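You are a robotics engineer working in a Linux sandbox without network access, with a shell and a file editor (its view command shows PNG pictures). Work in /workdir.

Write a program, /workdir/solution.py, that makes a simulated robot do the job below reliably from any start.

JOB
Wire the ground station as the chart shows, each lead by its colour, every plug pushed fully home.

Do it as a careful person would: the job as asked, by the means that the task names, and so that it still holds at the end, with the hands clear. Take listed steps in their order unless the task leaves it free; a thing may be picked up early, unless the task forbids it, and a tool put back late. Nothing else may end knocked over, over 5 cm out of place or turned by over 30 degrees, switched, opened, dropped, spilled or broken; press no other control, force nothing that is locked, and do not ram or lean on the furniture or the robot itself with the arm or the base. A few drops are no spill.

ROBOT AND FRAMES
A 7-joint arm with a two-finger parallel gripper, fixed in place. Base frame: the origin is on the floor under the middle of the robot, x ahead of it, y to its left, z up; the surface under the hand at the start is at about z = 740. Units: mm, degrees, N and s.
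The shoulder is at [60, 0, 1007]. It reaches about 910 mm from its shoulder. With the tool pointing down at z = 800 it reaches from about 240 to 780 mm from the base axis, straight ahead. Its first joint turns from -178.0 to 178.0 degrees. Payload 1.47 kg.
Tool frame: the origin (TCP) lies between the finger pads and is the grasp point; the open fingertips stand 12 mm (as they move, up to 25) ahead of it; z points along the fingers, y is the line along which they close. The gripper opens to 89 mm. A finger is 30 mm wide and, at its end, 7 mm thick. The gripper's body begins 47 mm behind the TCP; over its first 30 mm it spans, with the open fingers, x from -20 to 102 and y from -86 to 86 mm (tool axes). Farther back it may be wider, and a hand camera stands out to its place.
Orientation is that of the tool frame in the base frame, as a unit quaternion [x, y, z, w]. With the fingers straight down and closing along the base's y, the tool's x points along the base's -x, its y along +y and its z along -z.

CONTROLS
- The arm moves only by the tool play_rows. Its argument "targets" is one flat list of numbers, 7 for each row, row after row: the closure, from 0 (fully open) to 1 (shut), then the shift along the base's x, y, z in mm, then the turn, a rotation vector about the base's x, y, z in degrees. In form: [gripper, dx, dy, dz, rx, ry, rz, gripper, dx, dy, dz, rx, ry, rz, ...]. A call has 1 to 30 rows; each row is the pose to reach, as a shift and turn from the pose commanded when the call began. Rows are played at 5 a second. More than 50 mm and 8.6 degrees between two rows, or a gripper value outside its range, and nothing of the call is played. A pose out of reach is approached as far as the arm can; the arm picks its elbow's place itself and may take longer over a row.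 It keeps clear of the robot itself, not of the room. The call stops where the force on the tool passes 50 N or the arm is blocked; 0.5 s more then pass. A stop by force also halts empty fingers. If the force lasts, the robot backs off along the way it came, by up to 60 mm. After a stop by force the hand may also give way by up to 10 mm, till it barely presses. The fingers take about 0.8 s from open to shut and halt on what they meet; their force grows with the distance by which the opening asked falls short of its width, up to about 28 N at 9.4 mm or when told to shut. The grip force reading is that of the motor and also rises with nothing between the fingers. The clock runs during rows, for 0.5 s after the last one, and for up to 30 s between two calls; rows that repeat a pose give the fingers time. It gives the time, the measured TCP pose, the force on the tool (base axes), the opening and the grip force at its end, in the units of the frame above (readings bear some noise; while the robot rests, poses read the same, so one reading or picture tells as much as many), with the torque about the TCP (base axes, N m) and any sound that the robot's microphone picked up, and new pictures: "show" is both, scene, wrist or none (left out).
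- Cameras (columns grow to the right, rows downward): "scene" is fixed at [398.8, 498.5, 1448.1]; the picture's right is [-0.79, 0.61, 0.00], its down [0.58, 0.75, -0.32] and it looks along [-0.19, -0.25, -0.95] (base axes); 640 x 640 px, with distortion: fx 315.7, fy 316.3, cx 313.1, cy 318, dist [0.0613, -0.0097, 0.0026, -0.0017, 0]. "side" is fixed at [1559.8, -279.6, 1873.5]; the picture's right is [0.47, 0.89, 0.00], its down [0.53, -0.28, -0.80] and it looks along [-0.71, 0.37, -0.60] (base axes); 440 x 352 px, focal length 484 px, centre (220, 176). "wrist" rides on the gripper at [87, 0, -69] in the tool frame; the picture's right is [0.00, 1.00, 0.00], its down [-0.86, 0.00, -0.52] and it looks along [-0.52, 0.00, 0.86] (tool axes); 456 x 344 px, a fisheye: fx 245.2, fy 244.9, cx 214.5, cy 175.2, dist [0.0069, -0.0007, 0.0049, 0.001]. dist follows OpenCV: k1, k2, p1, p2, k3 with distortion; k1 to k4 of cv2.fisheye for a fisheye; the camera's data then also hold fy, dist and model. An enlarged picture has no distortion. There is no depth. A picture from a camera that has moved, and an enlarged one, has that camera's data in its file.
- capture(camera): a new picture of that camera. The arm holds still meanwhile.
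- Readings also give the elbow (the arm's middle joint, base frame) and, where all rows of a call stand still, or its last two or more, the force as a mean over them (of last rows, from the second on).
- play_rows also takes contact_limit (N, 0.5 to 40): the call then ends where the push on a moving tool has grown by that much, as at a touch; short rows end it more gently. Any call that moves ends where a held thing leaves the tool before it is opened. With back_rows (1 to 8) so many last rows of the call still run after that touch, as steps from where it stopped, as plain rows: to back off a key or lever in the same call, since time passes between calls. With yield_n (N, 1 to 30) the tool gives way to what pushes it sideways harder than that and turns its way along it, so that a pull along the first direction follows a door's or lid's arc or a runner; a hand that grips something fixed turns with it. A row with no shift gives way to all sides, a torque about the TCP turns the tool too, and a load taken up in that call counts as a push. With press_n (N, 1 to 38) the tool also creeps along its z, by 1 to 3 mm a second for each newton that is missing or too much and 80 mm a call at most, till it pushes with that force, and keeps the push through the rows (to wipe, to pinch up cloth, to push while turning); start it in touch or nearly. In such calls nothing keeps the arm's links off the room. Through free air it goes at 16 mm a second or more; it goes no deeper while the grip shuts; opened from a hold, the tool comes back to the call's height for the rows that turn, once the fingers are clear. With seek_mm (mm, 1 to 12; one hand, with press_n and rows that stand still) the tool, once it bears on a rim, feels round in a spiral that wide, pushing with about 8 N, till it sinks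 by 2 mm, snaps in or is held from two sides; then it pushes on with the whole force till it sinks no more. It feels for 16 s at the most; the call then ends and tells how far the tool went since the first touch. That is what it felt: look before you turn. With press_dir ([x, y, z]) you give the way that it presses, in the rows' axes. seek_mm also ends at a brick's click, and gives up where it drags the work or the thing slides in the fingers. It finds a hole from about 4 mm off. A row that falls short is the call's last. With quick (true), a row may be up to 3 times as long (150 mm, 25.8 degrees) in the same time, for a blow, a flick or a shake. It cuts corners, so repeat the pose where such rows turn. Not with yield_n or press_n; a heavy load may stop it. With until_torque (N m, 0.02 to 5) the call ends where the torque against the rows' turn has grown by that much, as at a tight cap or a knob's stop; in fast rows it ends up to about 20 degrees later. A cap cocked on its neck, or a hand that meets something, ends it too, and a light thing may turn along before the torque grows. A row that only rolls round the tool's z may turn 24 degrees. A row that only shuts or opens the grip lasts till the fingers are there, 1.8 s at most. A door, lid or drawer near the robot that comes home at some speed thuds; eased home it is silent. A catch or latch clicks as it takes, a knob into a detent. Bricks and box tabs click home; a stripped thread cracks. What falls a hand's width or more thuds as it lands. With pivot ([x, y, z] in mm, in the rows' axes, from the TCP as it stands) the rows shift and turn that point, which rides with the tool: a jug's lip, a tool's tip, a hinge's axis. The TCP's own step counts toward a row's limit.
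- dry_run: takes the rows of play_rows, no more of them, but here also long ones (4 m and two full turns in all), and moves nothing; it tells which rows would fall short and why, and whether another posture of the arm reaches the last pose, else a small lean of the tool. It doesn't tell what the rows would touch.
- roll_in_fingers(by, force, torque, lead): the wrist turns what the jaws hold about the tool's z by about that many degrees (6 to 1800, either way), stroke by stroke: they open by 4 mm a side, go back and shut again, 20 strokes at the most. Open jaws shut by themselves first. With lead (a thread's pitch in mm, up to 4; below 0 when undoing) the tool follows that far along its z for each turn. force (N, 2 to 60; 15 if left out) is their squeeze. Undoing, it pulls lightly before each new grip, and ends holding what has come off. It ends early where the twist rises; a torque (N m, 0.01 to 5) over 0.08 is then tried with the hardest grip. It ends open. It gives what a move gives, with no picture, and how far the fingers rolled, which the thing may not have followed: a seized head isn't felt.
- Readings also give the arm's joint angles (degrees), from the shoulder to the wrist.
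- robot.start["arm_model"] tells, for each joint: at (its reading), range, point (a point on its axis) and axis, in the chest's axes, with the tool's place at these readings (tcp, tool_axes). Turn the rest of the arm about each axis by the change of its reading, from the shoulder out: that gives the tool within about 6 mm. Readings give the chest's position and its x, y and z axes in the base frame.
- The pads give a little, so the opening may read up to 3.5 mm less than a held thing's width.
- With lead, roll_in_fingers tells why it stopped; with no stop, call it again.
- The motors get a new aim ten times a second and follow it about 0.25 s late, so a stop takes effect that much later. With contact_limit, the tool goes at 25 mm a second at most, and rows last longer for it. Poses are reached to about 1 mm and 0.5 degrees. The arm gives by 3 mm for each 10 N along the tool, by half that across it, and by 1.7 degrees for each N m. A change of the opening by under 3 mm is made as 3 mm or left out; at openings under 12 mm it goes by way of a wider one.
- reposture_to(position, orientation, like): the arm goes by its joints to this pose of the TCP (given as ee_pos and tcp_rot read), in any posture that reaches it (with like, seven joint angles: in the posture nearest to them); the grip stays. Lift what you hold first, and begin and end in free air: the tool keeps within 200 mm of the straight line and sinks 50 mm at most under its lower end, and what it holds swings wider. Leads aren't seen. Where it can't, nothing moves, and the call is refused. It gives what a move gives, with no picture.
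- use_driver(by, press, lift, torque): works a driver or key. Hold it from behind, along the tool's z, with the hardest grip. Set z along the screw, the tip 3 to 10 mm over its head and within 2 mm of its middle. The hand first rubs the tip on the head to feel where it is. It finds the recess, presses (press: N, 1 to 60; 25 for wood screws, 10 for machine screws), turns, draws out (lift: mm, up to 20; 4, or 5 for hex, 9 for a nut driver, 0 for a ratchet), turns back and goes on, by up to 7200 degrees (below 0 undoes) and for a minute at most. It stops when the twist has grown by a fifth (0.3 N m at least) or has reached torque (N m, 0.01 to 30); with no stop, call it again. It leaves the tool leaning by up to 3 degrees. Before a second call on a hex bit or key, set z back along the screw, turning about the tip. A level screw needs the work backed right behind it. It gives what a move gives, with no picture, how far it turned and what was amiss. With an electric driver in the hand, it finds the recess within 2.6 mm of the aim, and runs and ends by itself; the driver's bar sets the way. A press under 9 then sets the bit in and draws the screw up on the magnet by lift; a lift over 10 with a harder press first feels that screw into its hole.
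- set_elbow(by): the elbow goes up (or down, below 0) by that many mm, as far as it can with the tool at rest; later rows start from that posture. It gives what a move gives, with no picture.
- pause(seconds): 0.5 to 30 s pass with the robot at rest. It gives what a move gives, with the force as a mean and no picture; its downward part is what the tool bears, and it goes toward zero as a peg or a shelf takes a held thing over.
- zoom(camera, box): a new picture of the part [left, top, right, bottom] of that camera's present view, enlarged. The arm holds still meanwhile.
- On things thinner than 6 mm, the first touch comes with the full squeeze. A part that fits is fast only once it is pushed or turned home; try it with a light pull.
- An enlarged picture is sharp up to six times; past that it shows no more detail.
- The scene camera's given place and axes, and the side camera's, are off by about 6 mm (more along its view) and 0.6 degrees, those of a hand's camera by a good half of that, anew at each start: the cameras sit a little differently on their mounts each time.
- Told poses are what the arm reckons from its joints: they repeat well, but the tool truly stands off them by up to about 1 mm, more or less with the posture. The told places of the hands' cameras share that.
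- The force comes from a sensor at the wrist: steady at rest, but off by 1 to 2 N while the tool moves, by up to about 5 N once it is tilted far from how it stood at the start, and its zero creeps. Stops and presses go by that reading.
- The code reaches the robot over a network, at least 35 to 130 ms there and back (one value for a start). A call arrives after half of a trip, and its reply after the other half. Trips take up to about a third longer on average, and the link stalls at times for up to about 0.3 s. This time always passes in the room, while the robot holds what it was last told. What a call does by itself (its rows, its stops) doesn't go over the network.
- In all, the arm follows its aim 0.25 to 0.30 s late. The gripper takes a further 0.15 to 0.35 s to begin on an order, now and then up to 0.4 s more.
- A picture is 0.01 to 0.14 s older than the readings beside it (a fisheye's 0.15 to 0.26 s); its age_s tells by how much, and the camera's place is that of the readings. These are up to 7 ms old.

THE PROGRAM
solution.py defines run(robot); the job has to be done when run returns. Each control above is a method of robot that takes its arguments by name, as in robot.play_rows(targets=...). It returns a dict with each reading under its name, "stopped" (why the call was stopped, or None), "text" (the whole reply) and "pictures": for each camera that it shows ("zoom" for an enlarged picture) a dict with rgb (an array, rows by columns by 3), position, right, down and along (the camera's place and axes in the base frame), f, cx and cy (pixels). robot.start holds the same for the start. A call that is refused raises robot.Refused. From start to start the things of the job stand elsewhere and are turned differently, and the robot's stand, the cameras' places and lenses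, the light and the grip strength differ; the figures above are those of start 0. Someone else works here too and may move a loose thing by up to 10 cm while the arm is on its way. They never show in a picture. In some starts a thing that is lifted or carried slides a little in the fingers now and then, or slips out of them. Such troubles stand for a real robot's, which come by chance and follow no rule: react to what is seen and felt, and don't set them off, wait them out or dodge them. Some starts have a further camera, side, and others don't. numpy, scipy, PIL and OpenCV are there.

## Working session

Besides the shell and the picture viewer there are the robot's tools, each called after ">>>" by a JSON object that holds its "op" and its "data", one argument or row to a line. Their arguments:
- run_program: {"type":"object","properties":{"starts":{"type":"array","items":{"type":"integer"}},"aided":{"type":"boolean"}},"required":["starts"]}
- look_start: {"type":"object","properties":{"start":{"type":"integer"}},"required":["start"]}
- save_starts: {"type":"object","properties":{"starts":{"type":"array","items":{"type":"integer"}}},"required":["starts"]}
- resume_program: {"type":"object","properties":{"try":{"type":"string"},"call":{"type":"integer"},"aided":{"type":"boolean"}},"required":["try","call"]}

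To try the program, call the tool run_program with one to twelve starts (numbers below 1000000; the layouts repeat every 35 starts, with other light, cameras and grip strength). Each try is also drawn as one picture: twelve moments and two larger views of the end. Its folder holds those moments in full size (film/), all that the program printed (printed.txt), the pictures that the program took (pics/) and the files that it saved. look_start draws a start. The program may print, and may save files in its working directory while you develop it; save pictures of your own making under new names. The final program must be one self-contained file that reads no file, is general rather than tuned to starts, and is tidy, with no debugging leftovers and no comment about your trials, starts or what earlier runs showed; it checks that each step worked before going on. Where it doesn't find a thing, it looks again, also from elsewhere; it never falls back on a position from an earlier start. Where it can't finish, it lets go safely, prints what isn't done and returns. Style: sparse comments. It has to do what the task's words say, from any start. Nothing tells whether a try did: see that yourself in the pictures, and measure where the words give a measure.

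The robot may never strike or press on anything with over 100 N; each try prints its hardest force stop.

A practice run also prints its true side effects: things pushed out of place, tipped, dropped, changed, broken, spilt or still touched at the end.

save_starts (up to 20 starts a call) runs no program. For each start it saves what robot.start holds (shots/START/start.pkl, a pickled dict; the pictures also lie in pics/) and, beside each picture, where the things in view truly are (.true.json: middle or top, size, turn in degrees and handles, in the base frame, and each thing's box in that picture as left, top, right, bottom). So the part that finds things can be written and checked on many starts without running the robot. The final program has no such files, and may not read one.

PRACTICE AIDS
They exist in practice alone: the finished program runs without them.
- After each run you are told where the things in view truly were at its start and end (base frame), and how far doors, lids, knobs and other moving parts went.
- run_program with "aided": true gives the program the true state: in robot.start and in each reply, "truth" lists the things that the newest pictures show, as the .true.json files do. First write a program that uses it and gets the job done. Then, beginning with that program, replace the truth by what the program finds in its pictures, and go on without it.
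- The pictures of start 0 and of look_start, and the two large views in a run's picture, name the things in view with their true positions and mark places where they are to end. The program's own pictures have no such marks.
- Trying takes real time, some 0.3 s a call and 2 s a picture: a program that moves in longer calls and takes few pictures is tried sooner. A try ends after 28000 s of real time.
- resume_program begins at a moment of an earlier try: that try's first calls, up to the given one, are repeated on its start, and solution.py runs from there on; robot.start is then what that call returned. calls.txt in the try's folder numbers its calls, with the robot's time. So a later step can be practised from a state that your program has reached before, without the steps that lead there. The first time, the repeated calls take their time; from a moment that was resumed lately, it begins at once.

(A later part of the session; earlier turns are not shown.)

View /workdir/tmp/m.png

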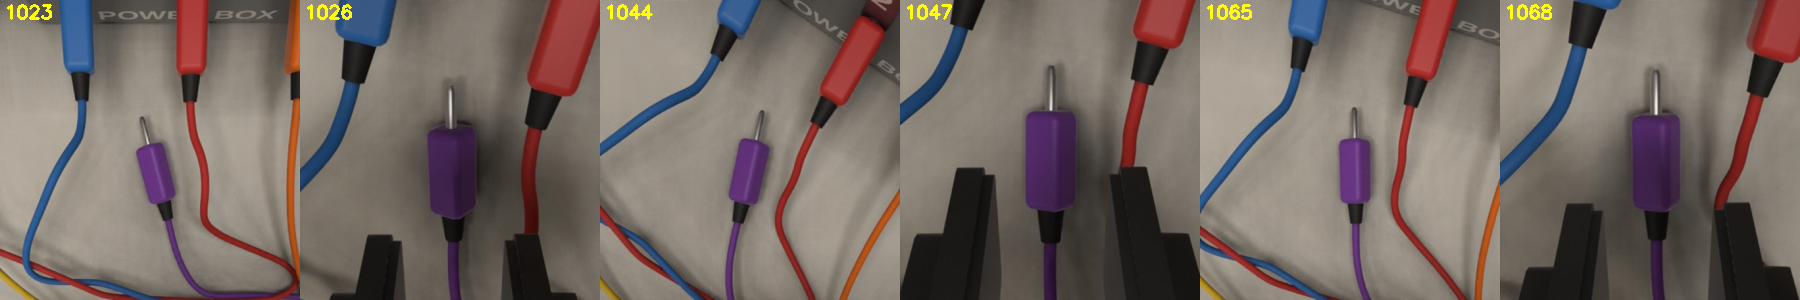

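```bash
cd /workdir && ls && wc -l src/* && cat build.sh && cat src/00_head.py src/10_view.py src/20_kin.py
```

```text
__pycache__
base.py
build.sh
cam.py
coarse.py
debug.py
ed.py
exp1.py
kin.py
kin2.py
kq.py
layouts.py
lib.py
mont.py
ortho.py
pics
pv.py
rs.py
runs
shots
showlog.py
sl.sh
solution.py
src
start0
t.py
tmp
  118 src/00_head.py
  145 src/10_view.py
   69 src/20_kin.py
  258 src/30_arm.py
  171 src/40_station.py
  113 src/50_plugs.py
  176 src/60_grasp.py
   83 src/62_tug.py
   82 src/65_order.py
  476 src/70_job.py
 1691 total
#!/bin/bash
cd /workdir
python3 - "$@" <<'P'
import glob,sys
parts=[open(f).read().strip('\n') for f in sorted(glob.glob('src/*.py'))]+[open(f).read().strip('\n') for f in sys.argv[1:]]
open('solution.py','w').write('\n\n\n'.join(parts)+'\n')
P
python3 -m py_compile solution.py && wc -l solution.py
"""Wire the ground station as its chart shows.

The station's frame has x to the right along the fronts of the devices, y into them and z up
from the table; its origin lies under the power box's middle socket.
"""
import itertools
from contextlib import suppress
from dataclasses import dataclass, replace
from functools import cache, cached_property
from typing import NamedTuple

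import cv2
import numpy as np
from scipy import ndimage, stats
from scipy.optimize import least_squares, linear_sum_assignment
from scipy.spatial import ConvexHull, distance
from scipy.spatial.transform import Rotation as Rot

TABLE = 740.0
UP = np.array([0.0, 0.0, 1.0])

HUES = {"red": 0.0, "orange": 21.0, "yellow": 47.0, "blue": 214.0, "purple": 277.0}

# Sockets in the order in which the chart draws them: device, label, place along the front.
SOCKETS = [
    ("receiver", "DC IN", -180.0), ("receiver", "AV OUT", -130.0),
    ("power box", "5 V", -48.0), ("power box", "12 V", 0.0), ("power box", "9 V", 48.0),
    ("recorder", "AV IN", 124.0), ("recorder", "DC IN", 172.0), ("recorder", "AV OUT", 220.0),
    ("monitor", "DC IN", 302.0), ("monitor", "AV IN", 352.0),
]
SOCKET_HEIGHT = 40.0
DEVICES = {
    "receiver": [(-211, 0, 0), (-99, 72, 72)],
    "power box": [(-73, 0, 0), (73, 86, 82)],
    "recorder": [(99, 0, 0), (245, 76, 72)],
    "monitor": [(271, 0, 0), (433, 46, 182)],
}
ANTENNAS = [(-220, 38, 70), (-152, 82, 155)]
CHART_AND_WALL = [[(-255, 118, 0), (255, 400, 200)], [(-255, 155, 200), (255, 400, 400)],
                  [(-2000, 290, 0), (2000, 400, 2000)]]
FIELD = (-480, -300), (660, 110)
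CHART_FOOT, CHART_LEAN = np.array([0.0, 124.0, 88.0]), 20.0

PLUG_HALF = np.array([15.0, 6.5, 6.5])
PLUG_ROUNDING = 2.75
SLEEVE = 10.0
LEAD_LENGTH = 440.0

FULL_OPENING = 88.8
READY_OPENING = 20.0


class Trouble(Exception):
    """A step didn't work."""


def unit(v):
    v = np.asarray(v, float)
    return v / np.linalg.norm(v)


def wrap(degrees):
    return (degrees + 180.0) % 360.0 - 180.0


def turn(axis, degrees):
    return Rot.from_rotvec(unit(axis) * degrees, degrees=True).as_matrix()


def level(heading):
    return np.array([np.cos(np.radians(heading)), np.sin(np.radians(heading)), 0.0])


def heading_of(v):
    return np.degrees(np.arctan2(v[..., 1], v[..., 0]))


def tool_axes(heading, tilt=0.0, roll=0.0):
    """Fingers down with the camera toward the heading, then leaning back by tilt and to the right by roll."""
    return Rot.from_euler("ZXY", [heading, 180 + roll, tilt], degrees=True).as_matrix()


def waypoints(poses):
    """Poses in short steps along straight moves through the given ones."""
    steps = [poses[0]]
    for (p, P), (q, Q) in zip(poses, poses[1:]):
        spin = Rot.from_matrix(Q @ P.T).as_rotvec()
        count = int(max(np.linalg.norm(q - p) / 15, np.linalg.norm(spin) / 0.12)) + 1
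        steps += [(p + t * (q - p), Rot.from_rotvec(t * spin).as_matrix() @ P) for t in np.arange(1, count + 1) / count]
    return steps


def rot_y(a):
    c, s, o = np.cos(a), np.sin(a), np.zeros_like(a)
    return np.stack([c, o, s, o, o + 1, o, -s, o, c], -1).reshape(np.shape(a) + (3, 3))


def rot_z(a):
    c, s, o = np.cos(a), np.sin(a), np.zeros_like(a)
    return np.stack([c, -s, o, s, c, o, o, o, o + 1], -1).reshape(np.shape(a) + (3, 3))


def corners(low, high):
    return np.array(list(itertools.product(*zip(low, high))), float)


def is_av(socket):
    return SOCKETS[socket][1].startswith("AV")


def pin_length(socket):
    return 14.0 if is_av(socket) else 10.0


def socket_name(socket):
    return " ".join(SOCKETS[socket][:2])


class View:
    """A picture with its camera. fix corrects the camera's mount: a shift and a turn in its own axes."""

    def __init__(self, picture, fix=np.zeros(6)):
        self.picture, self.rgb = picture, picture["rgb"]
        u, _, v = np.linalg.svd(np.array([picture[k] for k in ("right", "down", "along")], float))
        self.place = np.array(picture["position"], float) + fix[:3] @ u @ v
        self.axes = Rot.from_rotvec(fix[3:], degrees=True).as_matrix() @ u @ v
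        self.focal = np.array([picture["f"], picture.get("fy", picture["f"])])
        self.centre = np.array([picture["cx"], picture["cy"]])
        self.model, self.dist = picture.get("model"), picture.get("dist")

    def project(self, points):
        return self.pixels((np.asarray(points, float) - self.place) @ self.axes.T)

    def pixels(self, seen):
        k = self.dist
        if self.model == "fisheye":
            r = np.maximum(np.hypot(seen[..., 0], seen[..., 1]), 1e-9)
            a = np.arctan2(r, seen[..., 2])
            xy = seen[..., :2] * (a * np.polyval([*k[3::-1], 1], a * a) / r)[..., None]
        else:
            xy = np.clip(seen[..., :2] / np.maximum(seen[..., 2:], 1e-3), -1.8, 1.8)
            if self.model:
                x, y = xy[..., 0], xy[..., 1]
                r2 = x * x + y * y
                gain = np.polyval([k[4], k[1], k[0], 1], r2)
                xy = np.stack([x * gain + 2 * k[2] * x * y + k[3] * (r2 + 2 * x * x),
                               y * gain + k[2] * (r2 + 2 * y * y) + 2 * k[3] * x * y], -1)
        return xy * self.focal + self.centre

    def sample(self, image, points):
        """The image's values at a 2-D array of points; zero where they are out of the picture."""
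        uv = self.project(points).astype(np.float32)
        return cv2.remap(image, uv[..., 0], uv[..., 1], cv2.INTER_LINEAR)

    def scale(self, point):
        """Millimetres to a pixel at a point."""
        return 1 / np.linalg.norm(self.project(point + self.axes[0]) - self.project(point))

    @cached_property
    def colours(self):
        """For each lead's colour, how surely each pixel has it."""
        image = balanced(self.rgb)
        hue, saturation, value = cv2.split(cv2.cvtColor(image, cv2.COLOR_RGB2HSV))
        strength = ramp(saturation * value / (value + 0.05), 0.22, 0.46)
        off = np.array([np.abs(wrap(hue - h)) for h in HUES.values()])
        return {name: strength * (off.argmin(0) == k) * (off[k] < 32) for k, name in enumerate(HUES)}

    @cached_property
    def coloured(self):
        return sum(self.colours.values())

    def others(self, colour):
        return self.coloured - self.colours[colour]


class Overview(View):
    """The leads on the table as seen from above, pieced together from the sharpest views."""

    def __init__(self, station, views):
        self.station = station
        grid = station.base(sheet([0, 0, 3], [1, 0, 0], [0, 1, 0], *map(np.arange, *FIELD)))
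        sharpest, images = np.zeros(grid.shape[:2]), np.zeros((*grid.shape[:2], len(HUES)), np.float32)
        for view in views:
            *colours, inside = view.sample(np.dstack([*view.colours.values(), np.ones_like(view.coloured)]), grid).transpose(2, 0, 1)
            sharpness = (inside > 0.99) * view.focal[0] / np.linalg.norm(grid - view.place, axis=-1)
            images[sharpness > sharpest] = np.dstack(colours)[sharpness > sharpest]
            sharpest = np.maximum(sharpest, sharpness)
        self.colours = dict(zip(HUES, images.transpose(2, 0, 1).copy()))

    def project(self, points):
        return self.station.local(points)[..., :2] - FIELD[0]


def sheet(origin, across, down, columns, rows):
    """Points of a flat grid, rows by columns."""
    return (np.asarray(origin, float) + np.multiply.outer(np.asarray(rows, float), down)[:, None]
            + np.multiply.outer(np.asarray(columns, float), across)[None])


def white_of(rgb):
    """The colour of the picture's bright, plain surfaces."""
    px = rgb[::3, ::3].reshape(-1, 3).astype(np.float32) + 1
    top = px.max(1)
    plain = (px.min(1) > 0.55 * top) & (top < 253)
    if plain.sum() < 50:
        return np.full(3, top.max(), np.float32)
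    px = px[plain]
    return np.median(px[px.sum(1) >= np.median(px.sum(1))], 0)


def balanced(rgb, white=None):
    return cv2.GaussianBlur(rgb.astype(np.float32), (0, 0), 0.6) / (white_of(rgb) if white is None else white)


def ramp(x, low, high):
    return np.clip((x - low) / (high - low), 0, 1)


class Station:
    """Where the row of devices stands, and which of its sockets hold a plug."""

    def __init__(self, x, y, facing):
        self.origin, self.facing = np.array([x, y, TABLE]), facing
        self.axes = np.column_stack([level(facing - 90), level(facing), UP])
        self.inward = self.axes[:, 1]
        self.filled = set()

    def local(self, points):
        return (points - self.origin) @ self.axes

    def base(self, points):
        return np.asarray(points, float) @ self.axes.T + self.origin

    def socket(self, index):
        return self.base([SOCKETS[index][2], 0.0, SOCKET_HEIGHT])

    def plug_box(self, index):
        x = SOCKETS[index][2]
        return [(x - 7, -42, SOCKET_HEIGHT - 7), (x + 7, 0, SOCKET_HEIGHT + 7)]

    def boxes(self):
        return np.array([*DEVICES.values(), ANTENNAS, *CHART_AND_WALL, *map(self.plug_box, self.filled)], float)

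    def distance(self, points):
        """From each point to the nearest part of the station; below zero inside it."""
        p, best = self.local(points).astype(np.float32), np.inf
        for low, high in self.boxes().astype(np.float32):
            out = np.maximum(low - p, p - high)
            best = np.minimum(best, np.linalg.norm(np.maximum(out, 0), axis=-1) + np.minimum(out.max(-1), 0))
        return best

    def hides(self, eye, points, margin=4.0):
        """Whether the station stands between the eye and each point."""
        start = self.local(eye)
        way = self.local(points) - start + 1e-6
        hidden = np.zeros(way.shape[:-1], bool)
        for low, high in self.boxes():
            a, b = (low - margin - start) / way, (high + margin - start) / way
            enter, leave = np.minimum(a, b).max(-1), np.maximum(a, b).min(-1)
            hidden |= (enter < leave) & (enter < 1) & (leave > 0)
        return hidden


class Kinematics:
    """The arm as a chain of z, y, z, y, z, y, z joints, measured from its model."""

    def __init__(self, start):
        model = start["arm_model"]
        R, shift, points = np.eye(3), np.zeros(3), []
        for point, axis, at in zip(np.array(model["point"]), model["axis"], model["at"]):
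            points.append(R @ point + shift)
            back = Rot.from_rotvec(-unit(axis) * at, degrees=True).as_matrix()
            shift, R = shift + R @ (point - back @ point), R @ back
        flat = np.array([1.0, 0.0, 1.0])
        self.shoulder = points[1] + start["chest position"]
        self.upper = (points[3] - points[1]) * flat
        self.fore = (points[5] - points[3]) * flat
        self.hand = (R @ model["tcp"] + shift - points[5]) * flat
        self.mount = np.round(R @ np.transpose(model["tool_axes"]))
        self.limits = np.array(model["range"], float)

    def forward(self, q):
        """Elbow, wrist, TCP and tool axes for joint angles of shape (..., 7)."""
        a = np.moveaxis(np.radians(q), -1, 0)
        R3 = rot_z(a[0]) @ rot_y(a[1]) @ rot_z(a[2])
        R4 = R3 @ rot_y(a[3])
        R6 = R4 @ rot_z(a[4]) @ rot_y(a[5])
        elbow = self.shoulder + R3 @ self.upper
        wrist = elbow + R4 @ self.fore
        return elbow, wrist, wrist + R6 @ self.hand, R6 @ rot_z(a[6]) @ self.mount

    def postures(self, p, R):
        """Joint angles that reach a pose, sampled along the last joint."""
        q7 = np.radians(np.arange(*self.limits[6], 1.5))
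        R6 = R @ self.mount.T @ rot_z(-q7)
        reach = p - R6 @ self.hand - self.shoulder
        a, b = np.linalg.norm(self.upper), np.linalg.norm(self.fore)
        bend = ((reach ** 2).sum(1) - a * a - b * b) / (2 * a * b)
        q4 = np.arccos(np.clip(bend, -1, 1)) + np.arctan2(*self.upper[::2]) - np.arctan2(*self.fore[::2])
        v = rot_y(-q4) @ self.upper + self.fore
        w = np.einsum("nji,nj->ni", R6, reach)
        sine = -w[:, 1] / v[:, 0]
        ok = (np.abs(bend) < 1) & (np.abs(sine) < 1)
        q4, q7, R6, v, w, first = q4[ok], q7[ok], R6[ok], v[ok], w[ok], np.arcsin(sine[ok])
        found = []
        for q5 in (first, np.pi - first):
            q6 = np.arctan2(v[:, 0] * np.cos(q5), v[:, 2]) - np.arctan2(w[:, 0], w[:, 2])
            R3 = R6 @ rot_y(-q6) @ rot_z(-q5) @ rot_y(-q4)
            for s in (1, -1):
                found.append(np.column_stack([
                    np.arctan2(s * R3[:, 1, 2], s * R3[:, 0, 2]), s * np.arccos(np.clip(R3[:, 2, 2], -1, 1)),
                    np.arctan2(s * R3[:, 2, 1], -s * R3[:, 2, 0]), q4, q5, q6, q7]))
        q = np.degrees(np.vstack(found))
        q[:, 4:6] = (q[:, 4:6] + 180) % 360 - 180
        return q[((q > self.limits[:, 0]) & (q < self.limits[:, 1])).all(1)]



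    def follow(self, q, poses):
        """Where the least motion of the joints takes postures q through poses, and how far they miss each in mm."""
        trail, misses = [], []
        for p, R in poses:
            for _ in range(3):
                _, _, tcp, axes = self.forward(q[:, None] + 0.1 * np.eye(8, 7, -1))
                spin = Rot.from_matrix((R @ np.swapaxes(axes, -1, -2)).reshape(-1, 3, 3)).as_rotvec(degrees=True)
                miss = np.concatenate([p - tcp, 3 * spin.reshape(tcp.shape)], -1)
                slopes = 10 * (miss[:, :1] - miss[:, 1:])
                step = slopes @ np.linalg.solve(np.swapaxes(slopes, 1, 2) @ slopes + 0.05 * np.eye(6), miss[:, 0, :, None])
                q = np.clip(q + np.clip(step[..., 0], -12, 12), *self.limits.T)
            trail.append(q)
            misses.append(np.linalg.norm(miss[:, 0], axis=-1))
        return np.array(trail), np.array(misses)
```

```bash
cd /workdir && cat src/30_arm.py src/40_station.py
```

```text
def finger_tip(opening):
    """How far the fingertips stand ahead of the TCP."""
    return np.sqrt(55.0 ** 2 - (opening / 2 - 9.0) ** 2) - 30.0


def hand_points(opening):
    """Points on the outside of the hand and its camera, in the tool frame."""
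    gap, tip = opening / 2, finger_tip(opening)
    side = [(x, gap + y, tip - z) for x in (-15, 0, 15) for y, z in ((0, 0), (7, 0), (7, 12), (7, 25), (7, 40))]
    side += [(x, gap + y, tip - z) for x in (-8, 8)
             for y, z in ((14, 10), (14, 25), (18, 45), (29, 54), (40, 62), (51, 70), (47, 84))]
    side += [(x * a, y * b, z) for x, y, z in ((22, 52, -47), (27, 53, -72), (31, 52, -98), (34, 50, -124), (37, 47, -150))
             for a, b in ((-1, 0), (1, 0), (-1, 0.5), (1, 0.5), (-0.8, 1), (0.8, 1), (0, 1))]
    side += [(38 * np.cos(a), 38 * np.sin(a), -180) for a in np.linspace(0, np.pi, 5)] + [(0, 53, -165)]
    side += [(x, 14, z) for x, z in ((-56, -84), (-56, -102), (-56, -121), (97, -67), (109, -88), (87, -101), (74, -80))]
    side = np.array(side, float)
    return np.vstack([side, side * [1, -1, 1]])


def segment_distance(points, a, b):
    t = np.clip((points - a) @ (b - a) / ((b - a) @ (b - a)), 0, 1)
    return np.linalg.norm(points - a - t[..., None] * (b - a), axis=-1)


LEAST_BEND = 42.0
STUCK = 30.0


class Planner:
    """Chooses postures, and ways between them, that keep off the station, the table and the robot itself."""

    MAST = np.array([[-80.0, 190.0, 700.0], [-95.0, 180.0, 1900.0]])

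    def __init__(self, start):
        self.kin, self.station, self.dice = Kinematics(start), None, np.random.default_rng(0)
        self.hand = hand_points(READY_OPENING)
        self.column = np.array([self.kin.shoulder * [1, 1, 0], self.kin.shoulder])

    def gaps(self, q):
        """Free room in mm: round the hand, round the links, and between the arm and the robot's own body."""
        elbow, wrist, tcp, R = self.kin.forward(q)
        hand = tcp[..., None, :] + self.hand[::2] @ np.swapaxes(R, -1, -2)
        neck = tcp - 235 * R[..., 2]
        links = np.stack([neck, wrist, 0.7 * wrist + 0.3 * elbow, 0.35 * wrist + 0.65 * elbow, elbow], -2)
        hand_gap, link_gap = hand[..., 2].min(-1) - TABLE - 30, links[..., 2].min(-1) - TABLE - 65
        if self.station:
            hand_gap = np.minimum(hand_gap, self.station.distance(hand).min(-1))
            link_gap = np.minimum(link_gap, self.station.distance(links).min(-1) - 62)
        upper = (elbow + self.kin.shoulder)[..., None, :] / 2
        own = np.minimum.reduce([
            segment_distance(hand, *self.column).min(-1) - 70,
            segment_distance(links[..., :2, :], *self.column).min(-1) - 125,
            segment_distance(np.concatenate([links, upper], -2), *self.MAST).min(-1) - 105])
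        return hand_gap, link_gap, own

    def strain(self, q):
        """How awkward postures are, by their joints alone."""
        spare = np.minimum(q - self.kin.limits[:, 0], self.kin.limits[:, 1] - q)
        spare[..., 3] = np.minimum(1.7 * (self.kin.limits[3, 1] - q[..., 3]), q[..., 3] - 30)
        low_elbow = np.maximum(self.kin.shoulder[2] + 250 - self.kin.forward(q)[0][..., 2], 0)
        low_elbow *= ramp(q[..., 3], 60, 130) + 0.3
        return (6 * (ramp(spare, 25, 0) ** 2).sum(-1) + (low_elbow / 90) ** 2
                + 99 * (q[..., 3] < LEAST_BEND + 3)
                + (q[..., 2] / 80) ** 4 + (q[..., 2] / 120) ** 2 + (q[..., 4] / 170) ** 2)

    def postures(self, p, R, count=24):
        """Good postures for a pose with their costs, the best first."""
        q = self.kin.postures(p, R)
        cost = self.strain(q)
        keep = spread(q, cost, 2 * count)
        q, cost = q[keep], cost[keep]
        _, links, own = self.gaps(q)
        cost = cost + 4 * ramp(own, 35, 0) ** 2 + 3 * ramp(links, 30, 0) ** 2 + 99 * ((own < 0) | (links < 0))
        order = np.argsort(cost)[:count]
        order = order[cost[order] < 12]
        return q[order], cost[order]

    def line_cost(self, q, poses):
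        """Cost of straight moves of the tool through poses from postures q; high where the arm would stretch or jam."""
        trail, misses = self.kin.follow(q, waypoints(poses))
        _, links, own = self.gaps(trail)
        stuck = (misses > 6) | (trail[..., 3] < LEAST_BEND) | (links < -10) | (own < -10)
        return np.minimum(self.strain(trail[-1]), 20) + STUCK * stuck.any(0)

    def way_cost(self, a, b):
        """Cost of straight moves of the joints from postures a to postures b; infinite where they won't do."""
        a, b = np.broadcast_arrays(a, b)
        steps = int(np.clip(np.abs(b - a).max(initial=0) / 9, 7, 22))
        t = np.linspace(0, 1, steps)[:, None]
        q = a[:, None] + t * (b - a)[:, None]
        tcp = self.kin.forward(q)[2]
        stray = np.linalg.norm(tcp - tcp[:, :1] - t * (tcp[:, -1:] - tcp[:, :1]), axis=-1).max(1)
        sink = np.minimum(tcp[:, 0, 2], tcp[:, -1, 2]) - tcp[..., 2].min(1)
        ok = (stray < 185) & (sink < 45)
        for gap, margin in zip(self.gaps(q[ok]), (25, 15, 10)):
            need = np.minimum(margin, gap[:, :1] - 2 + 150 * t[:, 0]), gap[:, -1:] - 2 + 150 * (1 - t[:, 0])
            stray[ok] += np.where((gap >= np.minimum(*need)).all(1), 0, np.inf)
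        return np.where(ok, stray / 100 + np.linalg.norm((b - a) * [1, 1, 1, 1, 0.7, 0.7, 0.5], axis=1) / 120, np.inf)

    def routes(self, q, goals, costs):
        """Lists of postures that lead from q to one of the goals: straight ones first, then by way of others."""
        direct = costs + self.way_cost(q[None], goals)
        for i in np.argsort(direct)[:4]:
            if direct[i] < costs.min() + 5:
                yield [goals[i]]
        for stops in (1, 1, 2, 2, 3, 3, 4):
            pick = self.dice.integers(min(len(goals), 12), size=700)
            t = np.linspace(0, 1, stops + 2)[:, None]
            detour = self.dice.normal(size=(len(pick), 1, 7)) + 0.4 * self.dice.normal(size=(len(pick), stops + 2, 7))
            detour *= self.dice.uniform(2, 35, (len(pick), 1, 1)) * np.sin(np.pi * t)
            paths = np.clip(q + t * (goals[pick] - q)[:, None] + detour, *self.kin.limits.T)
            room = np.min(self.gaps(paths[:, 1:-1]), 0).min(1)
            total = costs[pick] + np.where(room > 25, 3 * ramp(room, 70, 25), np.inf) + self.strain(paths[:, 1:-1]).mean(1) / 3
            for k in range(stops + 1):
                alive = np.argsort(total)[:min(np.isfinite(total).sum(), 250)]
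                paths, total = paths[alive], total[alive] + self.way_cost(paths[alive, k], paths[alive, k + 1])
            for i in np.argsort(total)[:min(np.isfinite(total).sum(), 3)]:
                yield list(paths[i, 1:])


def spread(q, cost, count):
    """The cheapest postures that differ from one another."""
    free, chosen = cost < 12, []
    while free.any() and len(chosen) < count:
        chosen.append(np.flatnonzero(free)[cost[free].argmin()])
        free &= np.abs(q - q[chosen[-1]]).max(1) > 12
    return np.array(chosen, int)


class Arm:
    """The robot's controls, in absolute poses."""

    def __init__(self, robot):
        self.robot, self.planner = robot, Planner(robot.start)
        self.closure, self.fix, self.snaps = 0.0, np.zeros(6), 0
        self.note(robot.start)
        self.lens = View(robot.start["pictures"]["wrist"])
        self.eye = (self.lens.place - self.p) @ self.R
        self.eye_axes = self.lens.axes @ self.R

    def note(self, reply):
        self.p = np.array(reply["ee_pos"], float)
        self.R = Rot.from_quat(reply["tcp_rot"]).as_matrix()
        self.q = np.array(reply["joint angles"], float)
        self.opening, self.stopped = reply["opening"], reply["stopped"]
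        self.force = np.array(reply.get("mean force", reply["wrist_force"]), float)
        self.snaps += "snap" in str(reply.get("heard"))

    def rows(self, p, R, step, rest):
        shift, spin = np.asarray(p, float) - self.p, Rot.from_matrix(R @ self.R.T).as_rotvec(degrees=True)
        n = int(np.clip(np.ceil(max(np.linalg.norm(shift) / step, np.linalg.norm(spin) / 7)), 1, 30 - rest))
        return [float(x) for k in range(1, n + rest + 1)
                for x in (self.closure, *(shift * min(k, n) / n), *(spin * min(k, n) / n))]

    def line(self, p, R=None, step=20.0, rest=1, within=3.0, **options):
        """A straight move. Tells whether it ran to its end."""
        self.note(self.robot.play_rows(targets=self.rows(p, self.R if R is None else R, step, rest), **options))
        return not self.stopped and np.linalg.norm(self.p - p) < within

    def nudge(self, shift):
        """A short step, after which the force is read at rest."""
        self.line(self.p + shift, rest=3)

    def relax(self, zero):
        """Take the load off the tool, so that it stands where it is told to."""
        for _ in range(4):
            if np.linalg.norm(self.force - zero) > 3:
                self.nudge(0.35 * (self.force - zero))

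    def settle(self, p, R=None, **options):
        """A straight move, made good if it ends beside its goal."""
        return self.line(p, R, within=1.0, **options) or not self.stopped and self.line(p, R, **options)

    def reaches(self, *poses):
        """Whether straight moves would get through these poses."""
        rows = [x for p, R in poses for x in self.rows(p, R, np.inf, 0)[-7:]]
        return (self.planner.line_cost(self.q[None], [(self.p, self.R), *poses])[0] < STUCK
                and "fall short" not in self.robot.dry_run(targets=rows)["text"])

    def grip(self, opening, rest=2):
        self.closure = float(1 - opening / FULL_OPENING)
        self.line(self.p, rest=rest)

    def travel(self, p, R, goals=None):
        """Go through free air to a pose, in a posture of the planner's choice."""
        goals, costs = self.planner.postures(p, R) if goals is None else goals
        for _ in range(3 if len(goals) else 0):
            start = self.q
            for route in self.planner.routes(start, goals, costs):
                poses = [self.planner.kin.forward(q)[2:] for q in route[:-1]] + [(p, R)]
                if all(self.reposture(*pose, q) for pose, q in zip(poses, route)):
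                    return
                if np.abs(self.q - start).max() > 2:
                    break
            else:
                break
        raise Trouble("no way to the pose")

    def reposture(self, p, R, like):
        try:
            self.note(self.robot.reposture_to(position=[float(x) for x in p], like=like.tolist(),
                                              orientation=Rot.from_matrix(R).as_quat().tolist()))
        except self.robot.Refused:
            return False
        if self.stopped:
            raise Trouble(self.stopped)
        return np.linalg.norm(self.p - p) < 5

    def pixels(self, points, p, R):
        """Where the hand's camera would see points with the tool at a pose."""
        return self.lens.pixels(((points - p) @ R - self.eye) @ self.eye_axes.T)

    def viewpoints(self, points, eye, heading):
        """Tool poses with the hand's camera at eye, turned so that it sees the points clear of the fingers; the best first."""
        options, ranked = [], []
        width, station = self.lens.rgb.shape[1], self.planner.station
        for angles in itertools.product(range(0, 360, 15), range(-60, 61, 5), range(-30, 31, 15)):
            R = tool_axes(*angles)
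            p = eye - R @ self.eye
            u, v = self.pixels(points, p, R).T
            if u.min() > 12 and u.max() < width - 30 and v.min() > 10 and v.max() < 190:
                off = 0 if heading is None else wrap(angles[0] - heading)
                options.append(((off / 25) ** 2 + (angles[1] / 45) ** 2 + (angles[2] / 25) ** 2, p, R))
        for cost, p, R in sorted(options, key=lambda o: o[0]):
            if len(ranked) == 60:
                break
            hand = p + self.planner.hand @ R.T
            if hand[:, 2].min() > TABLE + 55 and (not station or station.distance(hand).min() > 30):
                goals, costs = self.planner.postures(p, R, 12)
                if len(goals):
                    ranked.append((cost + (costs + np.linalg.norm(goals - self.q, axis=1) / 130).min(), p, R))
        return [pose for _, *pose in sorted(ranked, key=lambda o: o[0])]

    def aim(self, points, eye, heading=None):
        """Bring the hand's camera to eye, or else nearer to where the arm is at ease, looking at the points."""
        at_ease = 430 * level(heading_of(eye)) + (TABLE + 480) * UP
        for share in (0, 0.15, 0.35):
            for pose in self.viewpoints(points, eye + share * (at_ease - eye), heading)[:6:2]:
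                try:
                    return self.travel(*pose)
                except Trouble:
                    continue
        raise Trouble("no place to look from")

    def in_tool_frame(self, view):
        return View(dict(view.picture, position=self.eye, **dict(zip(("right", "down", "along"), self.eye_axes))), self.fix)

    def look(self, points=None):
        """A picture from the hand's camera, enlarged round the points if there are any."""
        if points is None:
            return View(self.robot.capture(camera="wrist")["pictures"]["wrist"], self.fix)
        uv, size = self.pixels(points, self.p, self.R), np.array(self.lens.rgb.shape[1::-1])
        half = np.maximum((uv.max(0) - uv.min(0)) / 2, 38)
        middle = np.clip((uv.max(0) + uv.min(0)) / 2, 38, size - 38)
        box = [*np.maximum(middle - half, 0), *np.minimum(middle + half, size)]
        return View(self.robot.zoom(camera="wrist", box=[int(x) for x in box])["pictures"]["zoom"], self.fix)


def spot_station(views):
    """A rough place of the station, from its blue receiver and green recorder; None if they don't show."""
    step, reach = 6.0, np.arange(-900, 900, 6.0)
    grid = sheet([0, 0, TABLE + 70], [1, 0, 0], [0, 1, 0], reach, reach)
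    blue, green = np.zeros((2, *grid.shape[:2]), np.float32)
    for view in views:
        r, g, b = balanced(view.rgb).transpose(2, 0, 1)
        top = np.maximum.reduce([r, g, b]) + 0.05
        blue += view.sample(ramp((b - np.maximum(1.3 * r, g)) / top, 0.12, 0.22), grid)
        green += view.sample(ramp((g - np.maximum(r, b)) / top, 0.08, 0.18), grid)
    kernel = sheet([0, 0, TABLE], [step, 0, 0], [0, step, 0], np.arange(-44, 45), np.arange(-44, 45))
    best, found = 0.35, None
    for facing in range(0, 360, 2):
        around, score = Station(0, 0, facing).local(kernel)[..., :2], grid @ level(facing) > 200
        for image, device in ((blue, "receiver"), (green, "recorder")):
            low, high = np.array(DEVICES[device])[:, :2]
            inside = ((around > low) & (around < high)).all(-1).astype(np.float32)
            score = score * np.sqrt(np.abs(cv2.filter2D(image, -1, inside / inside.sum(), borderType=cv2.BORDER_CONSTANT)))
        if score.max() > best:
            best, found = score.max(), Station(*grid.reshape(-1, 3)[score.argmax(), :2], facing)
    return found


def ring_response(grey, radius, scale):
    """How much a thin bright ring stands out, all the way round, from a plain face at each pixel."""
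    half = int((radius + 4.5) * scale)
    y, x = np.mgrid[-half:half + 1, -half:half + 1] / scale
    r, angle = np.hypot(x, y), np.arctan2(y, x)

    def mean(image, weights):
        return cv2.filter2D(image, -1, (weights / weights.sum()).astype(np.float32))

    parts = []
    for a in np.arange(8) * np.pi / 4:
        sector = np.maximum(np.cos(angle - a) - 0.8, 0)
        ring, inner, outer = (mean(grey, sector * np.exp(-0.5 * ((r - radius - d) / 0.3) ** 2)) for d in (0, -1.1, 1.1))
        parts.append(ring - np.maximum(inner, outer) + 0.25 * (ring - inner))
    detail = (cv2.GaussianBlur(grey, (0, 0), 0.3 * scale) - cv2.GaussianBlur(grey, (0, 0), 0.7 * scale)) ** 2
    unrest = np.sqrt(np.abs(mean(detail, (r > radius + 2) & (r < radius + 4.5))))
    return np.sort(parts, 0)[:5].mean(0) / (unrest + 1)


def find_rings(view, station, sockets, slack):
    """Pixels of the rings of one device's sockets, sought within slack of where they are thought to be."""
    scale, xs = 5, np.array([SOCKETS[s][2] for s in sockets])
    pad = int(slack) + 14
    grid = station.base(sheet([xs[0], 0, SOCKET_HEIGHT], [1 / scale, 0, 0], [0, 0, -1 / scale],
                              np.arange(-pad * scale, (xs[-1] - xs[0] + pad) * scale), np.arange(-pad * scale, pad * scale)))
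    grey = view.sample(cv2.GaussianBlur(view.rgb.astype(np.float32) @ np.float32([0.6, 0.2, 0.2]), (0, 0), 0.5), grid)
    maps = {av: ring_response(grey, 2.6 if av else 3.65, scale) for av in set(map(is_av, sockets))}
    loose = {av: ndimage.maximum_filter(np.sqrt(np.maximum(m, 0)), 13) for av, m in maps.items()}
    shifts = np.arange(-int(slack * scale), int(slack * scale) + 1)
    best = (-1.0,)
    for stretch in np.linspace(-slack, slack, 7) / 250 + 1:
        columns = np.round(((xs - xs.mean()) * stretch + xs.mean() - xs[0] + pad) * scale).astype(int)
        score = sum(loose[is_av(s)][np.ix_(shifts + pad * scale, shifts + c)] for s, c in zip(sockets, columns))
        score = ndimage.uniform_filter(score, 5)
        row, column = np.unravel_index(score.argmax(), score.shape)
        best = max(best, (score.max(), shifts[row] + pad * scale, tuple(columns + shifts[column])))
    found = {}
    for s, column in zip(sockets, best[2]):
        window = np.s_[best[1] - 10:best[1] + 11, column - 10:column + 11]
        response = maps[is_av(s)][window]
        if response.max() > 1.5:
            weight = np.maximum(response - 0.6 * response.max(), 0)
            found[s] = view.project((grid[window] * weight[..., None]).sum((0, 1)) / weight.sum())
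    return found


def fit_station(sightings, rough):
    """The station's place and the camera's mount that best explain the rings, with each ring's miss in mm."""
    def misses(x):
        station, out = Station(*x[:3]), []
        for picture, rings in sightings:
            view = View(picture, x[3:])
            for s, uv in rings.items():
                depth = (station.socket(s) - view.place) @ view.axes[2]
                out.append((view.project(station.socket(s)) - uv) / view.focal * depth)
        return np.array(out).reshape(-1, 2)

    guess = np.r_[rough.origin[:2], rough.facing, np.zeros(6)]
    doubt = np.array([40, 40, 5, 3, 3, 3, 0.4, 0.4, 0.4])
    x = guess
    for loss in ("soft_l1", "cauchy"):
        x = least_squares(lambda x: np.r_[misses(x).ravel() / 0.5, (x - guess) / doubt], x, loss=loss, f_scale=2.0).x
    return Station(*x[:3]), x[3:], np.linalg.norm(misses(x), axis=1)


def read_chart(view, station):
    """The lead's colour for each socket, from the lines that hang under the chart's terminals; None if unclear."""
    slope = np.array([0, np.sin(np.radians(CHART_LEAN)), np.cos(np.radians(CHART_LEAN))])
    grid = station.base(sheet(CHART_FOOT, [0.5, 0, 0], slope, np.arange(-470, 470), np.arange(60, 170)))
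    image = cv2.blur(view.sample(view.rgb.astype(np.float32), grid), (1, 3))
    paper = cv2.blur(cv2.morphologyEx(image, cv2.MORPH_CLOSE, np.ones((1, 25))), (25, 1)) + 1
    ink = np.clip(image / paper, 0, 1)
    bright = paper.min(2) > 0.6 * np.percentile(paper.min(2), 85)
    names, votes = list(HUES), {}
    for row, lit in zip(ink, bright):
        runs, count = ndimage.label((np.ptp(row, axis=1) > 0.13) & lit)
        if count == len(SOCKETS):
            colours = np.array([row[runs == k + 1].mean(0) for k in range(count)], np.float32)
            off = np.abs(wrap(cv2.cvtColor(colours[None], cv2.COLOR_RGB2HSV)[0, :, :1] - np.repeat([*HUES.values()], 2)))
            lines, slots = linear_sum_assignment(off ** 2)
            if off[lines, slots].max() < 25:
                reading = tuple(names[k // 2] for k in slots)
                votes[reading] = votes.get(reading, 0) + 1
    reading = max(votes, key=votes.get, default=None)
    if reading is None or votes[reading] < max(4, 0.7 * sum(votes.values())):
        return None
    pairs = {name: [s for s, colour in enumerate(reading) if colour == name] for name in names}
    return pairs if all(is_av(a) == is_av(b) for a, b in pairs.values()) else None


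def locate_station(arm):
    views = [View(picture) for picture in arm.robot.start["pictures"].values()]
    bearing = heading_of(arm.p)
    for swing in (0, 45, -45, 90, -90, None):
        station = spot_station(views)
        if station or swing is None:
            break
        spot = 450 * level(bearing + swing)
        arm.aim(np.array([spot + TABLE * UP]), 0.8 * spot + (TABLE + 520) * UP)
        views.append(arm.look())
    if not station:
        raise Trouble("the ground station wasn't found")
    return station


def measure_station(arm, station):
    """Sight all sockets from several sides, which also calibrates the hand's camera."""
    groups = {name: [s for s, socket in enumerate(SOCKETS) if socket[0] == name] for name in DEVICES}
    shots = []
    stands = [(-150, 90, "receiver", "power box"), (-60, 0, "receiver", "power box", "recorder"),
              (130, -90, "power box", "recorder"), (250, -90, "recorder", "monitor"), (260, 150, "recorder", "monitor"),
              (-100, 180, "receiver", "power box"), (300, 0, "recorder", "monitor"), (80, 90, "power box", "recorder")]
    for count, (x, heading, *devices) in enumerate(stands, 1):
        frames = [station.base(corners((SOCKETS[groups[d][0]][2] - 22, 0, 18), (SOCKETS[groups[d][-1]][2] + 22, 0, 62)))
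                  for d in devices]
        arm.planner.station = station
        try:
            arm.aim(np.vstack(frames), station.base([x, -165, 195]), station.facing + heading)
        except Trouble:
            continue
        shots += [(arm.look(frame).picture, groups[d]) for d, frame in zip(devices, frames)]
        if count < 5:
            continue
        fitted, fix = station, np.zeros(6)
        for slack in (22, 4):
            sightings = [(picture, find_rings(View(picture, fix), fitted, group, slack)) for picture, group in shots]
            fitted, fix, misses = fit_station(sightings, station)
        seen = np.array([s for _, rings in sightings for s in rings])[misses < 1.5]
        trace("rings", len(misses), len(seen), np.round(np.median(misses), 2), fitted.origin.round(1), round(fitted.facing, 2), fix.round(2))
        if len(seen) >= 18 and len(set(seen)) == len(SOCKETS):
            arm.planner.station, arm.fix = fitted, fix
            return fitted
    raise Trouble("the sockets weren't found")


def study_chart(arm, station):
    terminals = station.base(corners((-225, 150, 165), (225, 178, 240)))
    for eye in ([0, -130, 400], [50, -90, 440], [-40, -160, 340]):
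        try:
            arm.aim(terminals, station.base(eye))
        except Trouble:
            continue
        pairs = read_chart(arm.look(terminals), station)
        if pairs:
            return pairs
    raise Trouble("the chart couldn't be read")
```

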